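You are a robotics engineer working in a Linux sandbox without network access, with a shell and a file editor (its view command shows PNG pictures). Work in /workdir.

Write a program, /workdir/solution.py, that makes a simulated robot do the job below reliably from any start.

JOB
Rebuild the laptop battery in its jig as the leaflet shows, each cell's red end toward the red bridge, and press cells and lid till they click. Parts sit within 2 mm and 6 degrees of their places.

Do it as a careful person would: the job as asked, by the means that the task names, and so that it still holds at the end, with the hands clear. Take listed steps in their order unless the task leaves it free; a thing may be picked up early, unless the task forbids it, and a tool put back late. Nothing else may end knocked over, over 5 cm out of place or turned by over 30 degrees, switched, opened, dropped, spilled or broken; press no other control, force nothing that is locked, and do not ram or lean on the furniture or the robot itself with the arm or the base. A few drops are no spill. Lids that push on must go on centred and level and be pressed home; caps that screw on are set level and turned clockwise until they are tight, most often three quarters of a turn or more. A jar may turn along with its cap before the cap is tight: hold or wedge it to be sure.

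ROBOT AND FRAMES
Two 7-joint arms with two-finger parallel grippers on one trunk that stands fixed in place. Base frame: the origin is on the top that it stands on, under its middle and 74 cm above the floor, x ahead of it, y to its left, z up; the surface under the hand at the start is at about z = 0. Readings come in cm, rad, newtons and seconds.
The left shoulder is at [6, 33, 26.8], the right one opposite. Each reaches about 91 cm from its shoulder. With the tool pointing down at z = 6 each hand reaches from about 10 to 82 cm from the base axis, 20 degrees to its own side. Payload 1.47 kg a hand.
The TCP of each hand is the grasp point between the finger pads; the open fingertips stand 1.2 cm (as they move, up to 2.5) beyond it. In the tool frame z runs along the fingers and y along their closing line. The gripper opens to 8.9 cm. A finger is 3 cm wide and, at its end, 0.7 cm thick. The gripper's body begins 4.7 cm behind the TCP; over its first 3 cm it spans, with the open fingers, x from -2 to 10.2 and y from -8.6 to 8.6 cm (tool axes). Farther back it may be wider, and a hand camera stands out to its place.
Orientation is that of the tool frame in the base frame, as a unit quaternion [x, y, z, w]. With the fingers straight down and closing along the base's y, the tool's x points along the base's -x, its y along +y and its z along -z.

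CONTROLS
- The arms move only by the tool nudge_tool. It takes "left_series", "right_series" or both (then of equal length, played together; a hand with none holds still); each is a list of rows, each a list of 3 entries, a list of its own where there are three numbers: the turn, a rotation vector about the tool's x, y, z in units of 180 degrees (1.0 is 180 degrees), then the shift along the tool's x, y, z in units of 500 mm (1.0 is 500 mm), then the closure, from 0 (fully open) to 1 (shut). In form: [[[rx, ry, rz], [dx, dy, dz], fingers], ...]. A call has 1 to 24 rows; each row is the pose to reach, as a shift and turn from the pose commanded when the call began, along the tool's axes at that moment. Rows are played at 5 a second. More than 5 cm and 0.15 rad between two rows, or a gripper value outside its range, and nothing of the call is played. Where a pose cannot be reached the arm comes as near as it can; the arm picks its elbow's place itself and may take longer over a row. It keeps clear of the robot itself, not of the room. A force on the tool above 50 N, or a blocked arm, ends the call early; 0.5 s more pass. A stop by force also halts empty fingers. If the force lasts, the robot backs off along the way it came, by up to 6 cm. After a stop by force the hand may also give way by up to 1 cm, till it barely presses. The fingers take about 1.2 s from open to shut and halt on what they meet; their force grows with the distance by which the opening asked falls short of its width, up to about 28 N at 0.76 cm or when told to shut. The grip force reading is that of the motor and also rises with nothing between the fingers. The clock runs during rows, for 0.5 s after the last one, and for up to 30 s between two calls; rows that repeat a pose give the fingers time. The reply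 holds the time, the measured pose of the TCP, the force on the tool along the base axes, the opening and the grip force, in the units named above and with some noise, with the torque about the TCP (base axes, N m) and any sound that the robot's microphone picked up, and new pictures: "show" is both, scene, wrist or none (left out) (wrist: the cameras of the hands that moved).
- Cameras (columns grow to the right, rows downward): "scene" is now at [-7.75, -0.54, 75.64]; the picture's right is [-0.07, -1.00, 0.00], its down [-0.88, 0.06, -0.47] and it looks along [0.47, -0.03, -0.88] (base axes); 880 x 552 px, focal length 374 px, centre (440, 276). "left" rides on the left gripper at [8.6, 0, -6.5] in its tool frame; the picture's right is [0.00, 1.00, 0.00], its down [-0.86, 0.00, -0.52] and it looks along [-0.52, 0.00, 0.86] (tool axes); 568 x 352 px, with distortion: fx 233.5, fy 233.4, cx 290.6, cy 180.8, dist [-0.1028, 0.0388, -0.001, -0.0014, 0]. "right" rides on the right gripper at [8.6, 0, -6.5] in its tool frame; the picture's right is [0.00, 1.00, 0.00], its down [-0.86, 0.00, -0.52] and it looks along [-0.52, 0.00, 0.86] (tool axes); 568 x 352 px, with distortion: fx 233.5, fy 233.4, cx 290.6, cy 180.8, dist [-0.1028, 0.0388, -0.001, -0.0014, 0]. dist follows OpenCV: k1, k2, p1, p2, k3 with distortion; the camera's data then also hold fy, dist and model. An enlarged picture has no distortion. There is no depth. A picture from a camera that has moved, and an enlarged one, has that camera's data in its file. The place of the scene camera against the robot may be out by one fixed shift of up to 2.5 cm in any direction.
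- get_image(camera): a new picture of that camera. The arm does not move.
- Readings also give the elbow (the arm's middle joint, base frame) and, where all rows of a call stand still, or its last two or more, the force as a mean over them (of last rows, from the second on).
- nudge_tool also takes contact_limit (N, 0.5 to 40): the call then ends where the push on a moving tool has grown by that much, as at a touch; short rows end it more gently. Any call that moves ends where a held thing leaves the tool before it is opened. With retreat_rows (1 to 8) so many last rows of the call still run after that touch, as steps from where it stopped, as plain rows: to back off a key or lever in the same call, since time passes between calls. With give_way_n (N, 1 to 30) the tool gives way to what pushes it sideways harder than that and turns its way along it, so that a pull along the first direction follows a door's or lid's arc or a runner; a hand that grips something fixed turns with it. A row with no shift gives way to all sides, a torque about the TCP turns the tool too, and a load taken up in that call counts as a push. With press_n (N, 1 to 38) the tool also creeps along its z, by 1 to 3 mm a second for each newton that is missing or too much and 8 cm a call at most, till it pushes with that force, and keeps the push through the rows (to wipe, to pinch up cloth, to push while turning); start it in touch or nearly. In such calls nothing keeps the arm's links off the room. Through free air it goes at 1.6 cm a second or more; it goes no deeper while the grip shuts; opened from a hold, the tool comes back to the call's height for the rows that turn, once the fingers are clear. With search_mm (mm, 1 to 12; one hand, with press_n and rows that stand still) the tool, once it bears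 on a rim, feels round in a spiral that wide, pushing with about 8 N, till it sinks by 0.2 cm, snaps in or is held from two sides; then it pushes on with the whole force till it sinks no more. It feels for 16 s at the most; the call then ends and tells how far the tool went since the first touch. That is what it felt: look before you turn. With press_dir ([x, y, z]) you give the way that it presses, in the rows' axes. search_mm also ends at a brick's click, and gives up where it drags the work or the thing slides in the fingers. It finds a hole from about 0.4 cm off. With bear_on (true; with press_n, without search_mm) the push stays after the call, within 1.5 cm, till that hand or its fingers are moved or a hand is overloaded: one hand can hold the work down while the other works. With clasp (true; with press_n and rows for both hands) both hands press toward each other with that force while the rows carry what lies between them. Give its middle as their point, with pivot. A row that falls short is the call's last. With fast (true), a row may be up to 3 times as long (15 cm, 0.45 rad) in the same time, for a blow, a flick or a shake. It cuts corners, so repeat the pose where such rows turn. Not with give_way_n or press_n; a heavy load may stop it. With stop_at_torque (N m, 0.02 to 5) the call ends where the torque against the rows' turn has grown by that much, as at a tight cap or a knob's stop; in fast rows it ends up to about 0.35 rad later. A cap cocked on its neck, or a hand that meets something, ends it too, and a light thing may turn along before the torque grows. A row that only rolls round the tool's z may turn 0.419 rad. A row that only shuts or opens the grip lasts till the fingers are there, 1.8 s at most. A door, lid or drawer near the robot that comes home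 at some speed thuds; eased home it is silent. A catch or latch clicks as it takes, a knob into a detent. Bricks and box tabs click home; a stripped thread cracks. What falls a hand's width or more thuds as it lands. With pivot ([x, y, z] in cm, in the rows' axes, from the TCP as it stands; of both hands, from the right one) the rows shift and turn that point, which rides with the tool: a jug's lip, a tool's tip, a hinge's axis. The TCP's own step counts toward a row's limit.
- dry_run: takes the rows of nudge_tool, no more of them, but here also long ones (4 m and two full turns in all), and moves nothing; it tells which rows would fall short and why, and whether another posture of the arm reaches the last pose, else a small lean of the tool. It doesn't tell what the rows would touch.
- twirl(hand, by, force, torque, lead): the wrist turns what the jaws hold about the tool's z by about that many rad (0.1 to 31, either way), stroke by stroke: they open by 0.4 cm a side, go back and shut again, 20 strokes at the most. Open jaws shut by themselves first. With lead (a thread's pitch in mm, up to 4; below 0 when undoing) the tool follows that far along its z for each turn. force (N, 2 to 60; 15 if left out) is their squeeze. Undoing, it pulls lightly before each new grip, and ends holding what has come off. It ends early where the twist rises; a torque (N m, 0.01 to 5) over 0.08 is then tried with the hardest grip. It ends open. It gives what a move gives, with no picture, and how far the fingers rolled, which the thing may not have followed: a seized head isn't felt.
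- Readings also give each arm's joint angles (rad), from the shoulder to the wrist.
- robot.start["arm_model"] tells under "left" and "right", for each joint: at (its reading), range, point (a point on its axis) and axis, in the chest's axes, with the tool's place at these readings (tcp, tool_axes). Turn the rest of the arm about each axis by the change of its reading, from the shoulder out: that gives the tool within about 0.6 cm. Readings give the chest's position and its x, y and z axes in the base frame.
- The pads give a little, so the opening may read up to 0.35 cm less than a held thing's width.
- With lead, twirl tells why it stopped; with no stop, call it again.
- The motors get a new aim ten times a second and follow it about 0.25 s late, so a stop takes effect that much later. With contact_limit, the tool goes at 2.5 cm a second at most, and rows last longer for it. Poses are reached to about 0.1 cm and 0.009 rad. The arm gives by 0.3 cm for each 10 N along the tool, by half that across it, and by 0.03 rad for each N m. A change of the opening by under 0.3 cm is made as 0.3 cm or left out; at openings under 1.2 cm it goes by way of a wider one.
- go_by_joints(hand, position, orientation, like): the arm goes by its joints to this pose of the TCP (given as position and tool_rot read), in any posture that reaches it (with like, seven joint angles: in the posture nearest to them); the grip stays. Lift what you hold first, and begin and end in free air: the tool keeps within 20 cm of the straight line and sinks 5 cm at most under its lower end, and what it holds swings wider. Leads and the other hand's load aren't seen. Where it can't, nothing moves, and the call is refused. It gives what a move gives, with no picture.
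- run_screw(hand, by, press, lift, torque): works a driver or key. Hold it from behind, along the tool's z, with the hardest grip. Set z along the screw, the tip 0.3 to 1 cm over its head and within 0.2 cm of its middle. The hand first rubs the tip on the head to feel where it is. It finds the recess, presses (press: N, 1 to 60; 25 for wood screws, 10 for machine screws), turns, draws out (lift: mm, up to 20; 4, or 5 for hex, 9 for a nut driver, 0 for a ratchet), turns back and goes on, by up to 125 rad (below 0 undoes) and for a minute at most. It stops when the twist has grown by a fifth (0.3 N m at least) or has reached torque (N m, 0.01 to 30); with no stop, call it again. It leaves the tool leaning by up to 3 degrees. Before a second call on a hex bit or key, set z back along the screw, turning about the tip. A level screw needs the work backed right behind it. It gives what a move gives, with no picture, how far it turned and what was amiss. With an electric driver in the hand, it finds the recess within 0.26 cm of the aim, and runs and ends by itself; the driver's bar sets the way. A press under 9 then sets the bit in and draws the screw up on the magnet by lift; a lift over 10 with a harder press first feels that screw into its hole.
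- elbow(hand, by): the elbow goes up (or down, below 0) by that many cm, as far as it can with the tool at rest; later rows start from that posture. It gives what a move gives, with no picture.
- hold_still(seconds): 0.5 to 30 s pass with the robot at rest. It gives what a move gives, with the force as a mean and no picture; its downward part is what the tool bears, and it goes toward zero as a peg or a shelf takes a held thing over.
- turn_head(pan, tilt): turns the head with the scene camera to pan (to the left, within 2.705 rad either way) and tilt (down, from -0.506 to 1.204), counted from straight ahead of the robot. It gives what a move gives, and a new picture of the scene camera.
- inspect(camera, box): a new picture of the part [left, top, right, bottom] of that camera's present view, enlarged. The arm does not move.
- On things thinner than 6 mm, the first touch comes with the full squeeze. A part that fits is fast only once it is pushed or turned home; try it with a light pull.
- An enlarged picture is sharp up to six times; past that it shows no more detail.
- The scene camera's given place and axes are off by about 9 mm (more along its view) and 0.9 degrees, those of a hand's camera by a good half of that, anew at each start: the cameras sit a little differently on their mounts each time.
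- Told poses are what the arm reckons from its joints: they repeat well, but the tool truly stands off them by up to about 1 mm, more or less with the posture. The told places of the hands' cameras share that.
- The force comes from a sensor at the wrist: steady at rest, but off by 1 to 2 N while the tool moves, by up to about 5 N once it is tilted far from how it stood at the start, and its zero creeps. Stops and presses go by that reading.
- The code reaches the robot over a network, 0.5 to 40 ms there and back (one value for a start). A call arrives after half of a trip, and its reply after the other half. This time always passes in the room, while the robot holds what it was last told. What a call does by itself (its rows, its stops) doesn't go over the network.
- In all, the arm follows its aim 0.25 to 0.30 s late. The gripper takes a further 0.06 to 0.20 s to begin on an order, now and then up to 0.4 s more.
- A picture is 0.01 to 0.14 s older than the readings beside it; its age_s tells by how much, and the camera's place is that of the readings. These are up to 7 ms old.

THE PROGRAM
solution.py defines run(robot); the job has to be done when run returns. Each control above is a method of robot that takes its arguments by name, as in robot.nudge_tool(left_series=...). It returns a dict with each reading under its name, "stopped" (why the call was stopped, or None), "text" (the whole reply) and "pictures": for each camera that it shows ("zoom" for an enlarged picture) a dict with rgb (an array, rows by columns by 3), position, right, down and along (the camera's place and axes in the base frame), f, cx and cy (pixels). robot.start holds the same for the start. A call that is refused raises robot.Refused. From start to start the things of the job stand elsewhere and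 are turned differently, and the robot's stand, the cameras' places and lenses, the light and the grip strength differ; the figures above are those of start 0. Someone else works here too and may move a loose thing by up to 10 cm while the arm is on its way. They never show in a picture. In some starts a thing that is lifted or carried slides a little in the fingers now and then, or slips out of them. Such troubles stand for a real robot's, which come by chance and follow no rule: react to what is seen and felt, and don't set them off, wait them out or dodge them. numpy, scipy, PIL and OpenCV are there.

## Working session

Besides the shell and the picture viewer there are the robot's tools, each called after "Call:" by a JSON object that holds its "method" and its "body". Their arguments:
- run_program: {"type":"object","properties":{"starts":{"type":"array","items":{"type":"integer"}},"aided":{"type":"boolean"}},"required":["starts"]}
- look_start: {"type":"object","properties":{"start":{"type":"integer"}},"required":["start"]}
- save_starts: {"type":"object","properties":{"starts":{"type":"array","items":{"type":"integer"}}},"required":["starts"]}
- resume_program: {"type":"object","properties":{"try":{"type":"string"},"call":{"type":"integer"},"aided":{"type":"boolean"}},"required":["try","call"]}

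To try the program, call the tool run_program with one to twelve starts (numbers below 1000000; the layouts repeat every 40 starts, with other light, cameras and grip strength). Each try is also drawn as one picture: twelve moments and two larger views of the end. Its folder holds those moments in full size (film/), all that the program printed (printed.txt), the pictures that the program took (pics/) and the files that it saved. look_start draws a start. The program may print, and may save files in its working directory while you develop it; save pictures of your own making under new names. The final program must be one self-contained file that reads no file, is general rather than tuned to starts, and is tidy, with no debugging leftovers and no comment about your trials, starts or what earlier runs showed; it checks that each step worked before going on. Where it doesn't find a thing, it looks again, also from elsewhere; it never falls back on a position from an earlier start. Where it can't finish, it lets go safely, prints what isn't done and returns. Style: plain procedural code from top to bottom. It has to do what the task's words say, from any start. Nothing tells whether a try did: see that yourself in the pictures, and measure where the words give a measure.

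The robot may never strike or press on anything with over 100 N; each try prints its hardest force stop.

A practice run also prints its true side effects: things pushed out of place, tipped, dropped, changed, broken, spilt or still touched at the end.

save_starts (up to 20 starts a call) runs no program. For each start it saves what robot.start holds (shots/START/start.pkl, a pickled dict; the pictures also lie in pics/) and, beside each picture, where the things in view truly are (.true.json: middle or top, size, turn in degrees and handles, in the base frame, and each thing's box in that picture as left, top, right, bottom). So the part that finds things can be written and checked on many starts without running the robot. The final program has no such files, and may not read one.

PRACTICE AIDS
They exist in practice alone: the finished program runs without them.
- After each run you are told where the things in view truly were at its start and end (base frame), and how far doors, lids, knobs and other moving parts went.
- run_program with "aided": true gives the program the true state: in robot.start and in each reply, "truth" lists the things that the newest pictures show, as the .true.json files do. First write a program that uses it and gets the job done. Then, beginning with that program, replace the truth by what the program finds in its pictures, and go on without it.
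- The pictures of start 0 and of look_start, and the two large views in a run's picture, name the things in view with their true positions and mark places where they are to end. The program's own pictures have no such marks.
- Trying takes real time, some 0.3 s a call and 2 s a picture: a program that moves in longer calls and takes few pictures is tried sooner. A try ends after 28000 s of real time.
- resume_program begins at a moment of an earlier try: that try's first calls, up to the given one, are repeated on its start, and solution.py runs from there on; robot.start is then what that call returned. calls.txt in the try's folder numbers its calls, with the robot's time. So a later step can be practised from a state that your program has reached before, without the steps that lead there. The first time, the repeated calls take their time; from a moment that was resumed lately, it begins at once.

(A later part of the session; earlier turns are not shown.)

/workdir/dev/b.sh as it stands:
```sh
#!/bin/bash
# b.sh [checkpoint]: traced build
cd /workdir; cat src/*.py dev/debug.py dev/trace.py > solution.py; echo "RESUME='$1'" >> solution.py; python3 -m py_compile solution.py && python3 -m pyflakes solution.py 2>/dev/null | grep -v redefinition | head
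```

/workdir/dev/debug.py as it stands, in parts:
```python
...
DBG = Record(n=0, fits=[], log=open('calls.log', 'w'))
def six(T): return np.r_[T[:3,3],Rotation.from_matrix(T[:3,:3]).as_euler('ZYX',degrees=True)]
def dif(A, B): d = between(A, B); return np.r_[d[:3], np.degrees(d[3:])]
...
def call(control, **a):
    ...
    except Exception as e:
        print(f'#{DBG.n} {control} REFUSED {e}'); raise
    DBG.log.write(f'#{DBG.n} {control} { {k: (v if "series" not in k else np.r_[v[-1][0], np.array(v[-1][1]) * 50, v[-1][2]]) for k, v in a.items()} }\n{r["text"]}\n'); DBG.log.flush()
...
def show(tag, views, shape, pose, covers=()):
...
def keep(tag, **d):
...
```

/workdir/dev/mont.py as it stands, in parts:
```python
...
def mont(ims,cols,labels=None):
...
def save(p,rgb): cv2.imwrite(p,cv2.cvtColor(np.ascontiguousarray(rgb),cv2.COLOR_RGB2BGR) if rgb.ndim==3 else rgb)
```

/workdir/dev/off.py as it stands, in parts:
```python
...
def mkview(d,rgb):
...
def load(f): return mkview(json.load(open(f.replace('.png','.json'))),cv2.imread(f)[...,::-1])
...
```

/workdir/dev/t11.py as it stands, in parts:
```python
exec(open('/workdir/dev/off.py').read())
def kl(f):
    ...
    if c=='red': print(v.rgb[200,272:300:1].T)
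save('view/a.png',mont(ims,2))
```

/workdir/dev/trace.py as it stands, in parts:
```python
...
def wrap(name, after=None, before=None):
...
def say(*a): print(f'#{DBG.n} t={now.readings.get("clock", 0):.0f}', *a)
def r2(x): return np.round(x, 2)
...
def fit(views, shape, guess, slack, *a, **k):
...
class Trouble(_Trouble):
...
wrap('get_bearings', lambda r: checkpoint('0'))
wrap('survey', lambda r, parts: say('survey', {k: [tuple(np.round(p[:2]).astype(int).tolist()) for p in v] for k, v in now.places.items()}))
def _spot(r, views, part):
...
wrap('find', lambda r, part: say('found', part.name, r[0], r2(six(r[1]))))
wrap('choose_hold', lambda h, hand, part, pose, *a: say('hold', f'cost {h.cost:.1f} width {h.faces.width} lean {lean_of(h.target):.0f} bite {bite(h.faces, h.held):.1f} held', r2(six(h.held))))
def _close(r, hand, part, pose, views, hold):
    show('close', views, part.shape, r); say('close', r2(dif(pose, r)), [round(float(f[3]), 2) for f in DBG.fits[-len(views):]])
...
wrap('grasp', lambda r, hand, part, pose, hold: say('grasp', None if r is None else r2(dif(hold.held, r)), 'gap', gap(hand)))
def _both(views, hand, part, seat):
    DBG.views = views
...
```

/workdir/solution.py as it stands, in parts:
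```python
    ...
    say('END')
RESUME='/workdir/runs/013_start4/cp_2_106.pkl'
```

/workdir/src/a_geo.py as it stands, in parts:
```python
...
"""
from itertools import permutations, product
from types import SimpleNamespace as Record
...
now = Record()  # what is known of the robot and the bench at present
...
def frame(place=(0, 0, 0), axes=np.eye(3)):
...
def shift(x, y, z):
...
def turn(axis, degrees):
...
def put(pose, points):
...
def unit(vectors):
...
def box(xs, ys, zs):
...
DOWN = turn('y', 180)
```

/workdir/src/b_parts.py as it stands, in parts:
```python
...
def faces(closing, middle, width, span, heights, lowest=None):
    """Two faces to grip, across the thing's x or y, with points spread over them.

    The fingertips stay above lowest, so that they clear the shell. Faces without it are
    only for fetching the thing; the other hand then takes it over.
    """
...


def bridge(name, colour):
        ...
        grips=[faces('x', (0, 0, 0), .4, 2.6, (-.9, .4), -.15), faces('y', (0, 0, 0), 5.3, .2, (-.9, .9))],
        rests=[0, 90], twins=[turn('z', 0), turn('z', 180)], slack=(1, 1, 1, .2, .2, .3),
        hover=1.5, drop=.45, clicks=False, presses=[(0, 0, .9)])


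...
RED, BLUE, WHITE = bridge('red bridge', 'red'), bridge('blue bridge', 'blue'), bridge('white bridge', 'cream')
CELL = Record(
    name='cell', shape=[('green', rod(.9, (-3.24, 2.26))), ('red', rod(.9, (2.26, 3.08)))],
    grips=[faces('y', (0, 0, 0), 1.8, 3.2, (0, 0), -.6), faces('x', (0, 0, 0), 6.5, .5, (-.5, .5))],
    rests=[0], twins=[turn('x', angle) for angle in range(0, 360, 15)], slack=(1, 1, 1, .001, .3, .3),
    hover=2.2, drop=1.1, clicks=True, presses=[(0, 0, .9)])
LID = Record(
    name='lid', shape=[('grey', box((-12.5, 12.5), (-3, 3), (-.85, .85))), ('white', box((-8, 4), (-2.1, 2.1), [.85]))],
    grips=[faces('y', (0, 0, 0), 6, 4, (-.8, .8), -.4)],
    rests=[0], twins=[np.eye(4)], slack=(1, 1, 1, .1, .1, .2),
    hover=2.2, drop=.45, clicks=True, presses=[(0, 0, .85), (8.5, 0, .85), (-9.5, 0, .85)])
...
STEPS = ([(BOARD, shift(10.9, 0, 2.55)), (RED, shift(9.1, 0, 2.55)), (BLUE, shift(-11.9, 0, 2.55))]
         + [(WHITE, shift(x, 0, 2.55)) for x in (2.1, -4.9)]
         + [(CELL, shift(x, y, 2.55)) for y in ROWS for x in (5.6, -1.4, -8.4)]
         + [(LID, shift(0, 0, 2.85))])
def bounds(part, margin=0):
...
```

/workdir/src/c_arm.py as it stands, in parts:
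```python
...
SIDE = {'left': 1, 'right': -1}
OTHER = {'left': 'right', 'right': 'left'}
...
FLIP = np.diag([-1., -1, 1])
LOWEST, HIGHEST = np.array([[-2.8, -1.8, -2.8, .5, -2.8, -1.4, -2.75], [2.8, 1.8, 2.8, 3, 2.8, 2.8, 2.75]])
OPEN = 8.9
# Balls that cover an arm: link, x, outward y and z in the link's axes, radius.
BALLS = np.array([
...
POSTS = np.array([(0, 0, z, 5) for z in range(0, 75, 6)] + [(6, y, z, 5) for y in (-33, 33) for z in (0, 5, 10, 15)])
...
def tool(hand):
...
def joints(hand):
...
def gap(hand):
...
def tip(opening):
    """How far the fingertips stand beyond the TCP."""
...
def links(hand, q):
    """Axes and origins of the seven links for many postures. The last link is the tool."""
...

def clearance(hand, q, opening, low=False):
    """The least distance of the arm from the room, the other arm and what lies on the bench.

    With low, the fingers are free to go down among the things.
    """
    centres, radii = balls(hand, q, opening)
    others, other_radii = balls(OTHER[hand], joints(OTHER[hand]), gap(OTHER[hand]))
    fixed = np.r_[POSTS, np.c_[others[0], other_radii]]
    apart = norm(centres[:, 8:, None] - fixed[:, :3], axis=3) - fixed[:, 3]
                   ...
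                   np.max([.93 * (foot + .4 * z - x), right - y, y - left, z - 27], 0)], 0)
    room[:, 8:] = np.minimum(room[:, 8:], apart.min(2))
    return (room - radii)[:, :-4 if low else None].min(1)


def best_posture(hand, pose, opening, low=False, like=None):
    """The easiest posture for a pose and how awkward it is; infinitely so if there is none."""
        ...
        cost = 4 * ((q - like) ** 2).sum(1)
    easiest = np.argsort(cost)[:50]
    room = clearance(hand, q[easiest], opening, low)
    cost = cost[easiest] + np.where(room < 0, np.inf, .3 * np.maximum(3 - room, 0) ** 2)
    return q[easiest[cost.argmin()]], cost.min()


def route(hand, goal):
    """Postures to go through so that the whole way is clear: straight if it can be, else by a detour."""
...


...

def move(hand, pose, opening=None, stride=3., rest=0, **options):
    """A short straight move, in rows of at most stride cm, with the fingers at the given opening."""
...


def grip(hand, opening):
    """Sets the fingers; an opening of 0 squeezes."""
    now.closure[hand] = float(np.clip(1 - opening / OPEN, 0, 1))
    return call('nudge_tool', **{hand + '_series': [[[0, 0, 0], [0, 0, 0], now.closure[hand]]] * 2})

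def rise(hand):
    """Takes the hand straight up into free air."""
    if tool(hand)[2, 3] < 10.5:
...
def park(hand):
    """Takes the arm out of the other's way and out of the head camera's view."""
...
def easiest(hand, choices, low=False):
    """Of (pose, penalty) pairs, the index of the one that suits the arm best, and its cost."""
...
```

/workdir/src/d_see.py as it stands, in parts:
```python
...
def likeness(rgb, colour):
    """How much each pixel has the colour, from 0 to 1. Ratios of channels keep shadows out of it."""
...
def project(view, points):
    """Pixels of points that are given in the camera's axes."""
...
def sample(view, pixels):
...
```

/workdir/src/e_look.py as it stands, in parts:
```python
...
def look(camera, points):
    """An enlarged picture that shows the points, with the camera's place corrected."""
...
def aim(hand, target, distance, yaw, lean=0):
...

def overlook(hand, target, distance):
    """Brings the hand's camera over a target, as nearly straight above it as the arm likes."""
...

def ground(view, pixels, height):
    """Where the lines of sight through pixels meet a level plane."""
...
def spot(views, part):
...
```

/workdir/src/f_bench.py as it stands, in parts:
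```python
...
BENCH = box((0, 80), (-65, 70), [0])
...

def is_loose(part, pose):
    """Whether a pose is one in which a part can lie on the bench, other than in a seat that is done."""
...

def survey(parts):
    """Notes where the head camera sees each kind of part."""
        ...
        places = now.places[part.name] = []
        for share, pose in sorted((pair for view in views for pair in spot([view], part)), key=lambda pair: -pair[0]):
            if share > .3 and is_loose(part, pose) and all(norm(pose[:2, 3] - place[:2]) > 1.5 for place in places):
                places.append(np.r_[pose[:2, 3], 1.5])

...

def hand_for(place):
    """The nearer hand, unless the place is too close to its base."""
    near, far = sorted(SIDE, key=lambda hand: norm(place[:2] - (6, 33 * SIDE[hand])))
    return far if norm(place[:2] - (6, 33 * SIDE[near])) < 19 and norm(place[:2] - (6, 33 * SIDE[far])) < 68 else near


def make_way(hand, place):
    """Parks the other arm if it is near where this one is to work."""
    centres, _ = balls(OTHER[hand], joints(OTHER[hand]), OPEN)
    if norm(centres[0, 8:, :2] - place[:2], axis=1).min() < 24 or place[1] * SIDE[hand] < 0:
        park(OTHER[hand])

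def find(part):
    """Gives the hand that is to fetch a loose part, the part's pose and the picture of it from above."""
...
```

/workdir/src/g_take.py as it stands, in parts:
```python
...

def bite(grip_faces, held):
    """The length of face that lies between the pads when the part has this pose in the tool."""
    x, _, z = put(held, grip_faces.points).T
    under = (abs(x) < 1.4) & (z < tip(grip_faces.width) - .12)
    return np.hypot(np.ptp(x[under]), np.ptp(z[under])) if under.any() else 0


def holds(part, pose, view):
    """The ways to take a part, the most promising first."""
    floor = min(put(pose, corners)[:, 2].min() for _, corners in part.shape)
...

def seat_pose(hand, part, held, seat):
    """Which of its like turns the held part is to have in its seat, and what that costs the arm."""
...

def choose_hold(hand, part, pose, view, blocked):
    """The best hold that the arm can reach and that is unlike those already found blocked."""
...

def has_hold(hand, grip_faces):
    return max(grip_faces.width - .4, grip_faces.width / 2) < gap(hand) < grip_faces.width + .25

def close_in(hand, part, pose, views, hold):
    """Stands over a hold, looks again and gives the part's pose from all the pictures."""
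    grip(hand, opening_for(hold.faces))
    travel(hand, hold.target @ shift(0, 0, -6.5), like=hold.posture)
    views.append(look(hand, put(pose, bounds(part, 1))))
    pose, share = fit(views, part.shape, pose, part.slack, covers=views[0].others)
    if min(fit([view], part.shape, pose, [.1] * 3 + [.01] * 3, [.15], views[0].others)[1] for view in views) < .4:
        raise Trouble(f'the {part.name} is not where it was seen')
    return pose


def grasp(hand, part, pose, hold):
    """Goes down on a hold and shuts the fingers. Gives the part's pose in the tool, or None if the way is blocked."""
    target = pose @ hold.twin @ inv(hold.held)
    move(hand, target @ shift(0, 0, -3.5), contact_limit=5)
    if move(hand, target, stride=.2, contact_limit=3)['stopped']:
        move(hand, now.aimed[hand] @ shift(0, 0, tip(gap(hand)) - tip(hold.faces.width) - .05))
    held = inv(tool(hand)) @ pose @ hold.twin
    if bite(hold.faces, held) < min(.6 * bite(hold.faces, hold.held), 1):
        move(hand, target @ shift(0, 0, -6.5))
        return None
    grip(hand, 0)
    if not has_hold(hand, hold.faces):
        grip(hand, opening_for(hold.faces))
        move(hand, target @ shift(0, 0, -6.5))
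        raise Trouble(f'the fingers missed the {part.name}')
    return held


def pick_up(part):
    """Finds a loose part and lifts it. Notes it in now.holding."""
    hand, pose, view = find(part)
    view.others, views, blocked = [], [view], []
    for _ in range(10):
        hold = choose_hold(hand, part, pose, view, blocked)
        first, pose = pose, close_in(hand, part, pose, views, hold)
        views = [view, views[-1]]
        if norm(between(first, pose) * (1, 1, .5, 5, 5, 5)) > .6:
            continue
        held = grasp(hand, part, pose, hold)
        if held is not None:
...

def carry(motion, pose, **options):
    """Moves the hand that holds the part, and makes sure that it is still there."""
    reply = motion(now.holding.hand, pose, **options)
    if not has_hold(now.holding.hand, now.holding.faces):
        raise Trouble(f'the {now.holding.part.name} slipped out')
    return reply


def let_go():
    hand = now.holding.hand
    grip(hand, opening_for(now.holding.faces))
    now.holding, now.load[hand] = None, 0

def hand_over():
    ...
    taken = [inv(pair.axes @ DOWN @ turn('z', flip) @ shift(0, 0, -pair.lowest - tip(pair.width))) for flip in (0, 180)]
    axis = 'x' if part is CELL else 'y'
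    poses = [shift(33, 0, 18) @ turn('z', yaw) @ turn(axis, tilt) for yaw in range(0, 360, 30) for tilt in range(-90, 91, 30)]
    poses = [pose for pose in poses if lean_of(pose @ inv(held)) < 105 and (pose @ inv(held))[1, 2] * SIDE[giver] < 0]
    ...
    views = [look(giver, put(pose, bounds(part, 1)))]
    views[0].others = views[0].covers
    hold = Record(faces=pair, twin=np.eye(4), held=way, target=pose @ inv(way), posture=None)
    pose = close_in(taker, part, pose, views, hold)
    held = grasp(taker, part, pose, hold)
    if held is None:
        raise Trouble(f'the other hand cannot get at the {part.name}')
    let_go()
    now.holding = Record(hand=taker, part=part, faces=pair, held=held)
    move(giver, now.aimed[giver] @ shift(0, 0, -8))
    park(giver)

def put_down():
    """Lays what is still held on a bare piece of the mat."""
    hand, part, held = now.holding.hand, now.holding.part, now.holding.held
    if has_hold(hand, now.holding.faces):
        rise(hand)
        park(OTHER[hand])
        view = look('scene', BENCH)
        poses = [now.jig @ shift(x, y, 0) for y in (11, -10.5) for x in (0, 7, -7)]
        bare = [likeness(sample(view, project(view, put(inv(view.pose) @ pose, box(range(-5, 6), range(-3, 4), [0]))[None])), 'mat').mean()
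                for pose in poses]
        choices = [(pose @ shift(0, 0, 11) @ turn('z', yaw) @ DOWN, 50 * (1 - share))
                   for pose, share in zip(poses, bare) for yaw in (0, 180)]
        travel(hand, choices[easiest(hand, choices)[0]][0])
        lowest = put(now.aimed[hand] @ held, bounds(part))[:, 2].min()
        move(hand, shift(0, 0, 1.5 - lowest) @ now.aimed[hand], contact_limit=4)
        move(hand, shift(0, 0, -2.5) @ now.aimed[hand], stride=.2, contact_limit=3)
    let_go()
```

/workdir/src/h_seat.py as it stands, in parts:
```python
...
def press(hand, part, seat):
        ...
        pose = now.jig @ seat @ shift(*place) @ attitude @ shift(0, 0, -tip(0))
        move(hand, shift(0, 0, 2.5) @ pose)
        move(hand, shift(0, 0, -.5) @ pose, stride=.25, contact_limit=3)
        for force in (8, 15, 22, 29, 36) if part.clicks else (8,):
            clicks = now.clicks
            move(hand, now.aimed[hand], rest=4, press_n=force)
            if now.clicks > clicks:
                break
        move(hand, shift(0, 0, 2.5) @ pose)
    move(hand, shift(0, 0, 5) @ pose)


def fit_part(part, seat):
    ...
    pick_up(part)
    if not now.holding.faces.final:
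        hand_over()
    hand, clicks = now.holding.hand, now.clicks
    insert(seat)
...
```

```bash
cd /workdir && python3 - <<'EOF'
def sub(p, pairs):
    s=open(p).read()
    for a,b in pairs:
        if isinstance(a,tuple):
            i=s.index(a[0]); j=s.index(a[1],i) if a[1] else len(s); s=s[:i]+b+s[j:]
        else:
            assert a in s,(p,a); s=s.replace(a,b)
    open(p,'w').write(s)
open('dev/sub.py','w').write('''def sub(p, pairs):
    s=open(p).read()
    for a,b in pairs:
        if isinstance(a,tuple):
            i=s.index(a[0]); j=s.index(a[1],i) if a[1] else len(s); s=s[:i]+b+s[j:]
        else:
            assert a in s,(p,a); s=s.replace(a,b)
    open(p,'w').write(s)
''')
sub('src/a_geo.py',[("from itertools import permutations, product","from itertools import islice, permutations, product")])
sub('src/c_arm.py',[
("[-2.8, -1.8, -2.8, .5, -2.8, -1.4, -2.75]","[-2.8, -1.8, -2.8, .5, -2.8, .05, -2.75]"),
("OPEN = 8.9\n","RAISED = np.array([0, -.6, 0, 2.3, 0, 1.45])\nOPEN = 8.9\n"),
("""    room[:, 8:] = np.minimum(room[:, 8:], apart.min(2))
""","""    room[:, 8:] = np.minimum(room[:, 8:], apart.min(2))
    room[:, 15:] = np.minimum(room[:, 15:], (norm(centres[:, 15:, None] - centres[:, None, :6], axis=3) - radii[:6]).min(2))
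"""),
(("def route(","def move("),'''def routes(hand, goal):
    """Clear ways to a posture, in short legs: straight if it can be, else higher up, else by some detour."""
    lifts = [(share, np.zeros(6)) for share in (0, .3, .6, 1)]
    lifts += [(1, swerve) for swerve in np.random.default_rng(0).normal(size=(100, 6)) * .4]
    for share, swerve in lifts:
        start = joints(hand)
        vias = [np.r_[q[:6] + share * (RAISED + swerve - q[:6]), q[6]] for q in (start, goal)] if share else []
        legs = list(zip([start] + vias, vias + [goal]))
        needed = min(2.5, clearance(hand, [start, goal], gap(hand)).min() - .5)
        if clearance(hand, np.vstack([np.linspace(a, b, 25) for a, b in legs]), gap(hand)).min() > needed:
            yield np.vstack([np.linspace(a, b, 2 + int(max(abs(b - a)[:6].max() / .9, abs(b - a)[6] / 3)))[1:] for a, b in legs])


def go(hand, q):
    axes, origins = links(hand, q)
    reply = call('go_by_joints', hand=hand, position=origins[0, 6].tolist(), like=q.tolist(),
                 orientation=Rotation.from_matrix(axes[0, 6]).as_quat().tolist())
    now.aimed[hand] = tool(hand) if reply['stopped'] else frame(origins[0, 6], axes[0, 6])
    if reply['stopped']:
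        raise Trouble(f'the {hand} arm was {reply["stopped"]}')


def travel(hand, pose, like=None):
    """A long move by the joints, from free air to free air."""
    goal, cost = best_posture(hand, pose, gap(hand), like=like)
    for way in islice(routes(hand, goal), 4 if cost < np.inf else 0):
        try:
            for q in way:
                go(hand, q)
            return
        except now.robot.Refused:
            pass
    raise Trouble(f'the {hand} arm has no clear way')


'''),
("now.closure[hand]]] * 2})\n\ndef rise","now.closure[hand]]] * 2})\n\n\ndef rise"),
])
sub('src/b_parts.py',[
("""        rests=[0, 90], twins=[turn('z', 0), turn('z', 180)], slack=(1, 1, 1, .2, .2, .3),
""","""        rests=[0, 90], twins=[turn('z', 0), turn('z', 180)], slack=(1, 1, 1, .2, .2, .3),
        holder=box((-.5, .5), (-2.9, 2.9), (-1, -.2)),
"""),
("""    grips=[faces('y', (0, 0, 0), 1.8, 3.2, (0, 0), -.6), faces('x', (0, 0, 0), 6.5, .5, (-.5, .5))],""",
"""    grips=[faces('y', (0, 0, 0), 1.8, 3.2, (0, 0), -.6), faces('x', (0, 0, 0), 6.5, .6, (-.5, .5))]
    + [faces('y', (x, 0, 0), 1.8, .8, (0, 0)) for x in (-2.35, 2.35)],"""),
("""    only for fetching the thing; the other hand then takes it over.""","""    only for fetching the thing out of a tight place; it is then taken anew."""),
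])
sub('src/e_look.py',[
(("def overlook(","def ground("),'''def overlook(hand, target, distance, across=None):
    """Brings the hand's camera over a target: straight above it, or off to one side along across."""
    choices = []
    for lean, yaw in product((30, 5, -20), range(0, 360, 30)):
        pose = aim(hand, target, distance, yaw, lean)
        offset = put(pose, now.mount[hand][:3, 3])[:2] - target[:2]
        choices.append((pose, norm(offset) / 3 if across is None else abs(abs(offset @ across) - 10)))
    rise(hand)
    if gap(hand) < OPEN - .5:
        grip(hand, OPEN)
    travel(hand, choices[easiest(hand, choices)[0]][0])


'''),
])
sub('src/f_bench.py',[
(("def is_loose(","def survey("),'''def is_loose(part, pose, view):
    """Whether what a picture shows at a pose lies on the bench, and is not a part that is already fitted."""
    (x, y, z), (foot, right, left), eye = pose[:3, 3], now.leaflet, view.pose[:3, 3]
    on_bench = y < now.wall and x < (foot + 1 if right < y < left else now.back) and -1.5 < z < 7
    seats = [put(now.jig, seat[:3, 3]) for kind, seat in now.done if kind is part]
    return on_bench and all(norm(np.cross(unit(pose[:3, 3] - eye), seat - eye)) > 1.2 for seat in seats)


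def loose_ones(part, view, least):
    return [(share, pose) for share, pose in spot([view], part) if share > least and is_loose(part, pose, view)]


'''),
("""        for share, pose in sorted((pair for view in views for pair in spot([view], part)), key=lambda pair: -pair[0]):
            if share > .3 and is_loose(part, pose) and all(norm(pose[:2, 3] - place[:2]) > 1.5 for place in places):
""","""        for _, pose in sorted((pair for view in views for pair in loose_ones(part, view, .3)), key=lambda pair: -pair[0]):
            if all(norm(pose[:2, 3] - place[:2]) > 1.5 for place in places):
"""),
(("def hand_for(","def make_way("),'''def hand_for(place):
    """The hand that can point down on a place most easily, whichever way it has to be turned."""
    def effort(hand):
        poses = [shift(*place[:2], 5) @ turn('z', yaw) @ DOWN for yaw in range(0, 360, 45)]
        costs = np.reshape([best_posture(hand, pose, 3, low=True, alone=True)[1] for pose in poses], (2, -1))
        return np.minimum(costs.min(0), 20).mean() + norm(place[:2] - (6, 33 * SIDE[hand])) / 20
    return min(SIDE, key=effort)


'''),
(("def find(",None),'''def refine(part, pose, views):
    """A part's pose from several pictures, each of which has to bear it out."""
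    hiding = [(pose, [part.holder])] if hasattr(part, 'holder') and pose[2, 2] > .8 else []
    pose, _ = fit(views, part.shape, pose, part.slack, covers=hiding)
    if min(fit([view], part.shape, pose, [.03] * 3 + [.005] * 3, [.15], hiding)[1] for view in views) < .4:
        raise Trouble(f'the {part.name} is not where it was seen')
    return pose


def sight_loose(part, place):
    """Looks for a part at a place, from above and from the side. Gives the hand that looked, the pose and the pictures."""
    distance, margin = (30, 14) if part is LID else (23, 6)
    for _ in range(3):
        hand = hand_for(place)
        make_way(hand, place)
        overlook(hand, place, distance)
        for extent in (margin, 15):
            view = look(hand, place + box((-extent, extent), (-extent, extent), [0]))
            poses = [pose for _, pose in loose_ones(part, view, .5)]
            if poses:
                break
        else:
            break
        pose = min(poses, key=lambda pose: norm(pose[:3, 3] - place))
        place, last = np.r_[pose[:2, 3], 1.5], place
        if norm(place[:2] - last[:2]) < 3.5:
            length = pose[:2, np.ptp(bounds(part), axis=0).argmax()]
            overlook(hand, place, distance, unit(length[::-1] * (1, -1)))
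            views = [view, look(hand, put(pose, bounds(part, 2)))]
            return hand, refine(part, pose, views), views
    raise Trouble(f'no {part.name} is there')


def find(part):
    for place in places_to_look(part):
        try:
            return sight_loose(part, place)
        except Trouble:
            pass
    raise Trouble(f'no {part.name} is to be seen')


'''),
])
sub('src/c_arm.py',[
("def clearance(hand, q, opening, low=False):","def clearance(hand, q, opening, low=False, alone=False):"),
("    With low, the fingers are free to go down among the things.\n","    With low, the fingers are free to go down among the things; with alone, the other arm will make way.\n"),
("    fixed = np.r_[POSTS, np.c_[others[0], other_radii]]","    fixed = POSTS if alone else np.r_[POSTS, np.c_[others[0], other_radii]]"),
("def best_posture(hand, pose, opening, low=False, like=None):","def best_posture(hand, pose, opening, low=False, alone=False, like=None):"),
("clearance(hand, q[easiest], opening, low)","clearance(hand, q[easiest], opening, low, alone)"),
("easiest = np.argsort(cost)[:50]","best = np.argsort(cost)[:50]"),("q[easiest], opening","q[best], opening"),("cost[easiest] +","cost[best] +"),("q[easiest[cost.argmin()]]","q[best[cost.argmin()]]"),
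])
sub('src/g_take.py',[
(("def holds(","def seat_pose("),'''def soles(grip_faces):
    """Points on the ends of the open fingers, counted from the middle between them."""
    half = opening_for(grip_faces) / 2
    return box(np.linspace(-1.6, 1.6, 11), np.outer((-1, 1), half + np.array([0, .35, .7])).ravel(), [0])


def clutter(view, points):
    """How strong the edges are that a picture from above shows at these points."""
    logs = np.log(view.rgb + 10)
    strength = np.hypot(cv2.Sobel(logs, -1, 1, 0), cv2.Sobel(logs, -1, 0, 1)).max(2) * view.f / 1600
    return sample(Record(rgb=np.minimum(strength, .3)), project(view, put(inv(view.pose), points)))


def holds(part, pose, view):
    """The ways to take a part: straight, deep and in the middle if it can be, and clear of what lies beside it."""
    floor = min(put(pose, corners)[:, 2].min() for _, corners in part.shape)
    pitches = [turn('y', angle) @ DOWN @ turn('z', flip) for angle in range(0, 360, 15) for flip in (0, 180)]
    found = []
    for pair, twin, pitch in product(part.grips, part.twins if part is CELL else part.twins[:1], pitches):
        attitude = pair.axes @ pitch
        lean, turned = lean_of(pose @ twin @ attitude), lean_of(attitude)
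        if lean > 62 or (turned > 46 if pair.final else turned > 1 if part is CELL else turned < 80):
            continue
        for aside in (0, .55, -.55, 1.1, -1.1, 1.65, -1.65):
            tips = attitude @ shift(aside, 0, 0)
            depth = (put(pose @ twin @ tips, soles(pair))[:, 2].min() - floor - min(.25, pair.width / 100 + .25 * pair.final)) / np.cos(np.radians(lean))
            depth = min(depth, (put(tips, soles(pair))[:, 2].min() - pair.lowest) / np.cos(np.radians(turned)) if pair.final else .6)
            held = inv(tips @ shift(0, 0, depth - tip(pair.width)))
            length = bite(pair, held)
            if length > .45:
                cost = (lean / 25) ** 2 + ((turned / 20) ** 2 if pair.final else 3) + .4 * abs(aside) + 2 / length
                found.append(Record(cost=cost, faces=pair, twin=twin, held=held, target=pose @ twin @ inv(held),
                                    soles=put(pose @ twin @ tips @ shift(0, 0, depth), soles(pair))))
    for hold, edges_under in zip(found, clutter(view, np.array([hold.soles for hold in found]).reshape(-1, 66, 3))):
        hold.cost += 40 * edges_under.mean()
    return found


def risk(hold, blocks):
    """What a hold costs for going where fingers have met something. A block is points and the odds of each."""
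    total = 0
    for points, odds in blocks:
        apart = hold.soles[:, None] - points
        under = ((norm(apart[..., :2], axis=2) < .45) & (apart[..., 2] < 0)).any(0)
        total -= 3 * np.log(1.02 - odds @ under)
    return total


'''),
(("def choose_hold(","def has_hold("),'''def choose_hold(hand, part, pose, view, blocks):
    """The best hold that the arm can reach."""
    ways, best = holds(part, pose, view), Record(cost=np.inf)
    for hold in ways:
        hold.cost += risk(hold, blocks)
    for hold in sorted(ways, key=lambda hold: hold.cost):
        if hold.cost > best.cost:
            break
        opening = opening_for(hold.faces)
        hold.posture, effort = best_posture(hand, hold.target, opening, low=True)
        hold.cost += effort / 2
        if hold.cost < best.cost and best_posture(hand, hold.target @ shift(0, 0, -6.5), opening, like=hold.posture)[1] < 5:
            best = hold
    if best.cost == np.inf:
        raise Trouble(f'the {hand} hand has no way to take the {part.name}')
    return best


'''),
(("def close_in(","def carry("),'''def close_in(hand, part, pose, views, hold):
    """Stands over a hold, looks again and gives the part's pose from all the pictures."""
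    grip(hand, opening_for(hold.faces))
    travel(hand, hold.target @ shift(0, 0, -6.5), like=hold.posture)
    return refine(part, pose, views + [look(hand, put(pose, bounds(part, 1)))])


def reach_in(hand, pose, hold):
    """Goes down on a hold. Tells whether the fingers got deep enough."""
    target = pose @ hold.twin @ inv(hold.held)
    move(hand, target @ shift(0, 0, -3.5), contact_limit=5)
    if move(hand, target, stride=.2, contact_limit=3)['stopped']:
        move(hand, now.aimed[hand] @ shift(0, 0, tip(gap(hand)) - tip(hold.faces.width) - .05))
    return bite(hold.faces, inv(tool(hand)) @ pose @ hold.twin) > min(.6 * bite(hold.faces, hold.held), 1)


def grasp(hand, part, pose, hold):
    """Shuts the fingers on a part and gives the record of what is then held."""
    holding = Record(hand=hand, part=part, faces=hold.faces, held=inv(tool(hand)) @ pose @ hold.twin,
                     attitude=frame(axes=tool(hand)[:3, :3]))
    grip(hand, 0)
    if not has_hold(hand, hold.faces):
        grip(hand, opening_for(hold.faces))
        move(hand, now.aimed[hand] @ shift(0, 0, -6.5))
        raise Trouble(f'the fingers missed the {part.name}')
    now.load[hand] = 11 if part is LID else 0
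    return holding


def pick_up(part):
    """Finds a loose part and lifts it."""
    hand, pose, views = find(part)
    now.places[part.name].append(np.r_[pose[:2, 3], 1.5])
    blocks = []
    for _ in range(10):
        hold = choose_hold(hand, part, pose, views[0], blocks)
        pose = close_in(hand, part, pose, views, hold)
        if reach_in(hand, pose, hold):
            now.places[part.name].pop()
            now.holding = grasp(hand, part, pose, hold)
            carry(move, shift(0, 0, 2) @ now.aimed[hand], stride=.5)
            carry(move, shift(0, 0, 3) @ now.aimed[hand] @ shift(0, 0, -3))
            return
        points = put(tool(hand) @ shift(0, 0, tip(hold.faces.width)), soles(hold.faces))
        odds = clutter(views[0], points[None])[0] + .01
        blocks.append((points, odds / odds.sum()))
        move(hand, hold.target @ shift(0, 0, -6.5))
    raise Trouble(f'the fingers cannot get at the {part.name}')


'''),
(("def carry(","def let_go("),'''def carry(motion, pose, **options):
    """Moves the hand that holds the part, and makes sure that the part is still there."""
    hand, part = now.holding.hand, now.holding.part
    try:
        return motion(hand, pose, **options)
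    finally:
        if not has_hold(hand, now.holding.faces):
            now.places[part.name].insert(0, np.r_[tool(hand)[:2, 3], 1.5])
            raise Trouble(f'the {part.name} slipped out')


'''),
("""    views[0].others = views[0].covers
""",""),
("""    held = grasp(taker, part, pose, hold)
    if held is None:
        raise Trouble(f'the other hand cannot get at the {part.name}')
    let_go()
    now.holding = Record(hand=taker, part=part, faces=pair, held=held)
""","""    if not reach_in(taker, pose, hold):
        raise Trouble(f'the other hand cannot get at the {part.name}')
    holding = grasp(taker, part, pose, hold)
    let_go()
    now.holding = holding
"""),
("    axis = 'x' if part is CELL else 'y'\n",""),("turn(axis, tilt)","turn('y', tilt)"),
(("def put_down(",None),'''def put_down():
    """Lays what is still held on a bare piece of the mat, tilted as it was found."""
    hand, part = now.holding.hand, now.holding.part
    if has_hold(hand, now.holding.faces):
        rise(hand)
        park(OTHER[hand])
        view, choices = look('scene', BENCH), []
        for x, y, yaw in product((0, 7, -7), (11, -10.5), range(0, 360, 30)):
            pose = shift(*put(now.jig, (x, y, 11))) @ turn('z', yaw) @ now.holding.attitude
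            under = put(pose @ now.holding.held, bounds(part, 2) * np.linspace(0, 1, 8)[:, None, None]).reshape(-1, 3) * (1, 1, 0)
            bare = likeness(sample(view, project(view, put(inv(view.pose), under))[None]), 'mat').mean()
            choices.append((pose, 50 * (1 - bare)))
        carry(travel, choices[easiest(hand, choices)[0]][0])
        lowest = min(put(now.aimed[hand] @ now.holding.held, corners)[:, 2].min() for _, corners in part.shape)
        carry(move, shift(0, 0, 1.5 - lowest) @ now.aimed[hand], contact_limit=4)
        carry(move, shift(0, 0, -2.2) @ now.aimed[hand], stride=.12, contact_limit=2)
        now.places[part.name].insert(0, put(tool(hand), now.holding.held[:3, 3]))
    let_go()
    rise(hand)


'''),
])
sub('src/h_seat.py',[
("""        move(hand, shift(0, 0, 2.5) @ pose)
        move(hand, shift(0, 0, -.5) @ pose, stride=.25, contact_limit=3)
        for force in (8, 15, 22, 29, 36) if part.clicks else (8,):
            clicks = now.clicks
            move(hand, now.aimed[hand], rest=4, press_n=force)
            if now.clicks > clicks:
                break
""","""        clicks = now.clicks
        move(hand, shift(0, 0, 2.5) @ pose)
        move(hand, shift(0, 0, -.5) @ pose, stride=.25, contact_limit=3)
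        for force in (8, 15, 22, 29, 36) if part.clicks else (8,):
            move(hand, now.aimed[hand], rest=4, press_n=force)
            if now.clicks > clicks:
                break
"""),
("""    if not now.holding.faces.final:
        hand_over()
""","""    while part is CELL and not now.holding.faces.final:
        put_down()
        pick_up(part)
    if not now.holding.faces.final:
        hand_over()
"""),
])
sub('dev/debug.py',[("print(f'#{DBG.n} {control} REFUSED {e}'); raise","DBG.n -= 1; print(f'#{DBG.n} {control} REFUSED {e}', joints(a.get('hand','left')), np.array(a.get('like',0))); raise")])
sub('dev/trace.py',[
(("def _close(","def _both("),'''_refine = refine
def refine(part, pose, views):
    r = None
    try:
        r = _refine(part, pose, views); return r
    finally:
        v, sh, p, s, c = DBG.fits[-len(views) - 1]
        show('close', views, sh, p, c); say('refine', r2(dif(pose, p)), [round(float(f[3]), 2) for f in DBG.fits[-len(views):]])
        keep('close', views=views, part=part.name, pose=p, guess=pose)
wrap('reach_in', lambda r, hand, pose, hold: say('reach', r, r2(dif(hold.held, inv(tool(hand)) @ pose @ hold.twin))))
wrap('grasp', lambda r, hand, *a: say('grasp gap', gap(hand)))
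'''),
("f'cost {h.cost:.1f} width","f'cost {h.cost:.1f} final {h.faces.final} width"),
("say('survey', {k: [tuple(np.round(p[:2]).astype(int).tolist()) for p in v] for k, v in now.places.items()})","say('survey', ' '.join(k + ':' + ''.join('(%.0f,%.0f)' % tuple(p[:2]) for p in v) for k, v in now.places.items()))"),
])
EOF
cat >> dev/off.py <<'EOF'
def kl(f):
    d=pickle.load(open(f,'rb'))
    for v in d['views']: v.rgb=v.rgb.astype(np.float32)
    return d
PARTS={p.name:p for p,_ in STEPS}
def cp(f,q=None):
    vars(now).update(pickle.load(open(f,'rb'))[1]); now.done=STEPS[:len(now.done)]
    now.readings={h+'_joint angles':[0,-.72,0,2.44,0,1.41,1.5*SIDE[h]] for h in SIDE}
    now.readings.update({h+'_finger_gap':8.9 for h in SIDE})
EOF
cat > dev/t12.py <<'EOF'
exec(open('/workdir/dev/off.py').read())
cp('runs/013_start4/cp_2_106.pkl')
ims=[]
for n in ('0363','0482','0235'):
    d=kl(f'runs/014_start4/keep_{n}_close.pkl'); v=d['views'][0]; pose=d['pose']
    logs = np.log(v.rgb + 10); st=np.hypot(cv2.Sobel(logs, -1, 1, 0), cv2.Sobel(logs, -1, 0, 1)).max(2) * v.f / 1600
    im=v.rgb.astype(np.uint8); blocks=[]
    for k in range(4):
        t=time.time(); h=choose_hold('left',CELL,pose,v,blocks)
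        print(n,round(h.cost,1),h.faces.width,h.faces.final,round(lean_of(h.target)),six(h.held).round(1),round(time.time()-t,1))
        pts=h.soles+(0,0,1); odds=clutter(v,pts[None])[0]+.01; blocks.append((pts,odds/odds.sum()))
        for p in project(v,put(inv(v.pose),h.soles)): cv2.circle(im,tuple(p.astype(int)),1,[(255,255,0),(0,255,255),(255,0,255),(0,0,255)][k],-1)
    ims+=[im,(np.minimum(st,.3)/.3*255).astype(np.uint8)]
save('view/a.png',mont(ims,2))
EOF
python3 dev/t12.py
```

```text
0363 4.4 1.8 True 4 [  0.    0.    1.9 180.    0.  180. ] 0.5
0363 7.1 1.8 True 4 [  1.6   0.    1.9 180.    0.  180. ] 0.5
0363 7.3 6.5 False 4 [  0.6  -0.    1.4  90.    0.  180. ] 0.4
0363 9.4 1.8 False 4 [ -3.4   0.    1.9 180.    0.  180. ] 0.5
0482 3.4 1.8 True 15 [  0.    0.    2.3   0.    0.  180. ] 0.2
0482 6.7 6.5 False 15 [ -0.   -0.    1.6 -90.    0.  180. ] 0.3
0482 6.9 1.8 True 15 [  1.6  -0.    2.4   0.    0.  180. ] 0.4
0482 8.0 1.8 True 15 [ -1.6  -0.    2.2   0.    0.  180. ] 0.4
0235 3.5 1.8 True 15 [  0.    0.    2.3 180.    0.  180. ] 0.4
0235 7.2 1.8 True 15 [ -1.6   0.    2.3 180.    0.  180. ] 0.3
0235 7.2 6.5 False 15 [ -0.    0.    1.5  90.    0.  180. ] 0.4
0235 7.7 1.8 True 15 [  1.6   0.    2.3 180.    0.  180. ] 0.4
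```

View /workdir/view/a.png

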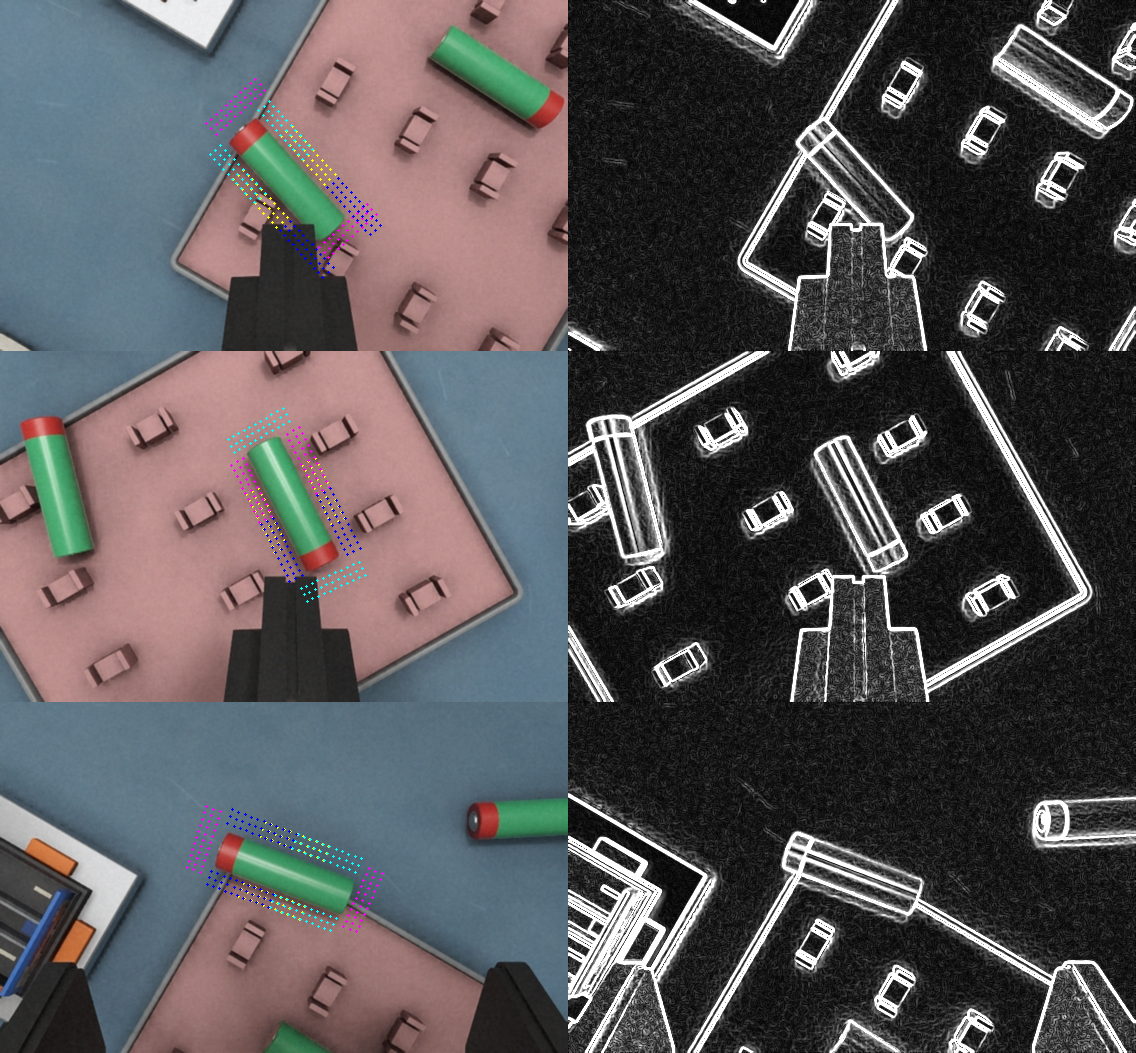

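```bash
cd /workdir && python3 - <<'EOF'
exec(open('dev/sub.py').read())
sub('src/g_take.py',[
(("def bite(","def soles("),'''def bite(grip_faces, held):
    """How long a stretch of face lies between the pads, and how deep, when the part has this pose in the tool."""
    x, _, z = put(held, grip_faces.points).T
    depths = tip(grip_faces.width) - z
    under = (abs(x) < 1.4) & (depths > .12)
    return (np.hypot(np.ptp(x[under]), np.ptp(z[under])), depths[under].max()) if under.any() else (0, 0)


'''),
("""            depth = (put(pose @ twin @ tips, soles(pair))[:, 2].min() - floor - min(.25, pair.width / 100 + .25 * pair.final)) / np.cos(np.radians(lean))
""","""            room = put(pose @ twin @ tips, soles(pair))[:, 2].min() - floor - (.2 if pair.final else .05)
            depth = room / np.cos(np.radians(lean))
"""),
("            length = bite(pair, held)\n","            length, deep = bite(pair, held)\n"),
("+ .4 * abs(aside) + 2 / length","+ .4 * abs(aside) + 2 / length + .3 / deep"),
("@ hold.twin) > min(.6 * bite(hold.faces, hold.held), 1)","@ hold.twin)[0] > min(.6 * bite(hold.faces, hold.held)[0], 1)"),
])
sub('dev/trace.py',[("bite {bite(h.faces, h.held):.1f}","bite {r2(bite(h.faces, h.held))}")])
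EOF
python3 -c "
import json
for t in json.load(open('shots/2/pics/000_scene.true.json'))['things']: print({k:v for k,v in t.items() if k!='box'})" | cut -c1-250 | head -5
cat > dev/t13.py <<'EOF'
exec(open('/workdir/dev/off.py').read())
cp('runs/013_start4/cp_2_106.pkl')
blank=Record(rgb=np.full((50,50,3),100,np.float32),pose=shift(0,0,60)@DOWN,f=100,centre=np.array([25,25]))
for s in range(40):
    st=pickle.load(open(f'shots/{s}/start.pkl','rb')); p=st['pictures']['scene']; v=mkview(p,cv2.GaussianBlur(p['rgb'].astype(np.float32),(0,0),.7))
    w=v.rgb[(v.rgb[...,1]>150)&(v.rgb.max(2)<245)]; v.rgb*=np.median(w[:,1:2]/w,0); measure_room(v,0)
    T=json.load(open(f'shots/{s}/pics/000_scene.true.json'))['things']
    c=[t for t in T if t['name']=='battery shell'][0]['centre']
    mid=(now.leaflet[2]-20); now.wall,now.back,now.leaflet=c[1]+59.5,c[0]+44,(c[0]+22,mid-21,mid+21)
    out=[]
    for t in T:
        part={'round cell':CELL,'blue contact bridge':BLUE,'red contact bridge':RED,'battery lid':LID}.get(t['name'])
        if not part: continue
        yaw=[v for k,v in t.items() if 'turn' in k or 'yaw' in k][0]
        pose=shift(*t['centre'])@turn('z',yaw); place=np.r_[pose[:2,3],1.5]
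        hand=hand_for(place)
        got=[]
        rise=lambda h:0; travel=lambda h,p:got.append(best_posture(h,p,8.9)[1])
        length = pose[:2, np.ptp(bounds(part), axis=0).argmax()]
        overlook(hand,place,30 if part is LID else 23); overlook(hand,place,30 if part is LID else 23,unit(length[::-1]*(1,-1)))
        try: h=choose_hold(hand,part,pose,blank,[]); r=f'{h.cost:.0f}/{lean_of(h.target):.0f}/{h.faces.final}'; bad=h.cost>5.5
        except Trouble: r='NONE'; bad=True
        if bad or max(got)>5: out.append(f'{part.name}({place[0]:.0f},{place[1]:.0f},{yaw:.0f}) {hand} {r} look {np.round(got,1)}')
    print(s,' | '.join(out),flush=True)
EOF
timeout 570 python3 dev/t13.py
```

```text
{'name': 'protection board', 'centre': [50.0, -27.1, 1.9], 'size': [2.1, 4.9, 1.9], 'yaw': 70.0, 'tilt': 90, 'foot_top_z': [0.6, 3.2]}
{'name': 'blue contact bridge', 'centre': [25.0, -27.0, 1.6], 'size': [0.4, 5.3, 1.8], 'yaw': 0.0, 'tilt': 0, 'foot_top_z': [0.7, 2.6]}
{'name': 'white contact bridge', 'centre': [29.8, -27.0, 1.6], 'size': [0.4, 5.3, 1.8], 'yaw': 0.0, 'tilt': 0, 'foot_top_z': [0.7, 2.6]}
{'name': 'white contact bridge', 'centre': [34.6, -27.0, 1.6], 'size': [0.4, 5.3, 1.8], 'yaw': 0.0, 'tilt': 0, 'foot_top_z': [0.7, 2.6]}
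{'name': 'red contact bridge', 'centre': [39.4, -27.0, 1.6], 'size': [0.4, 5.3, 1.8], 'yaw': 0.0, 'tilt': 0, 'foot_top_z': [0.7, 2.6]}
0 
1 
2 
3 
4 
5 
6 
7 
8 
9 
10 
11 
12 
13 
14 
15 
16 
17 
18 
19 cell(8,21,-68) right 7/15/False look [1.  1.2] | cell(48,15,-80) left 7/15/False look [0.8 1. ]
20 
21 
22 
23 
24 
25 
26 
27 
28 
29 
30 
31 
32 
33 
34 
35 
36 
37 
38 
39 
```

```bash
cd /workdir && dev/b.sh
```

```text
(no output)
```

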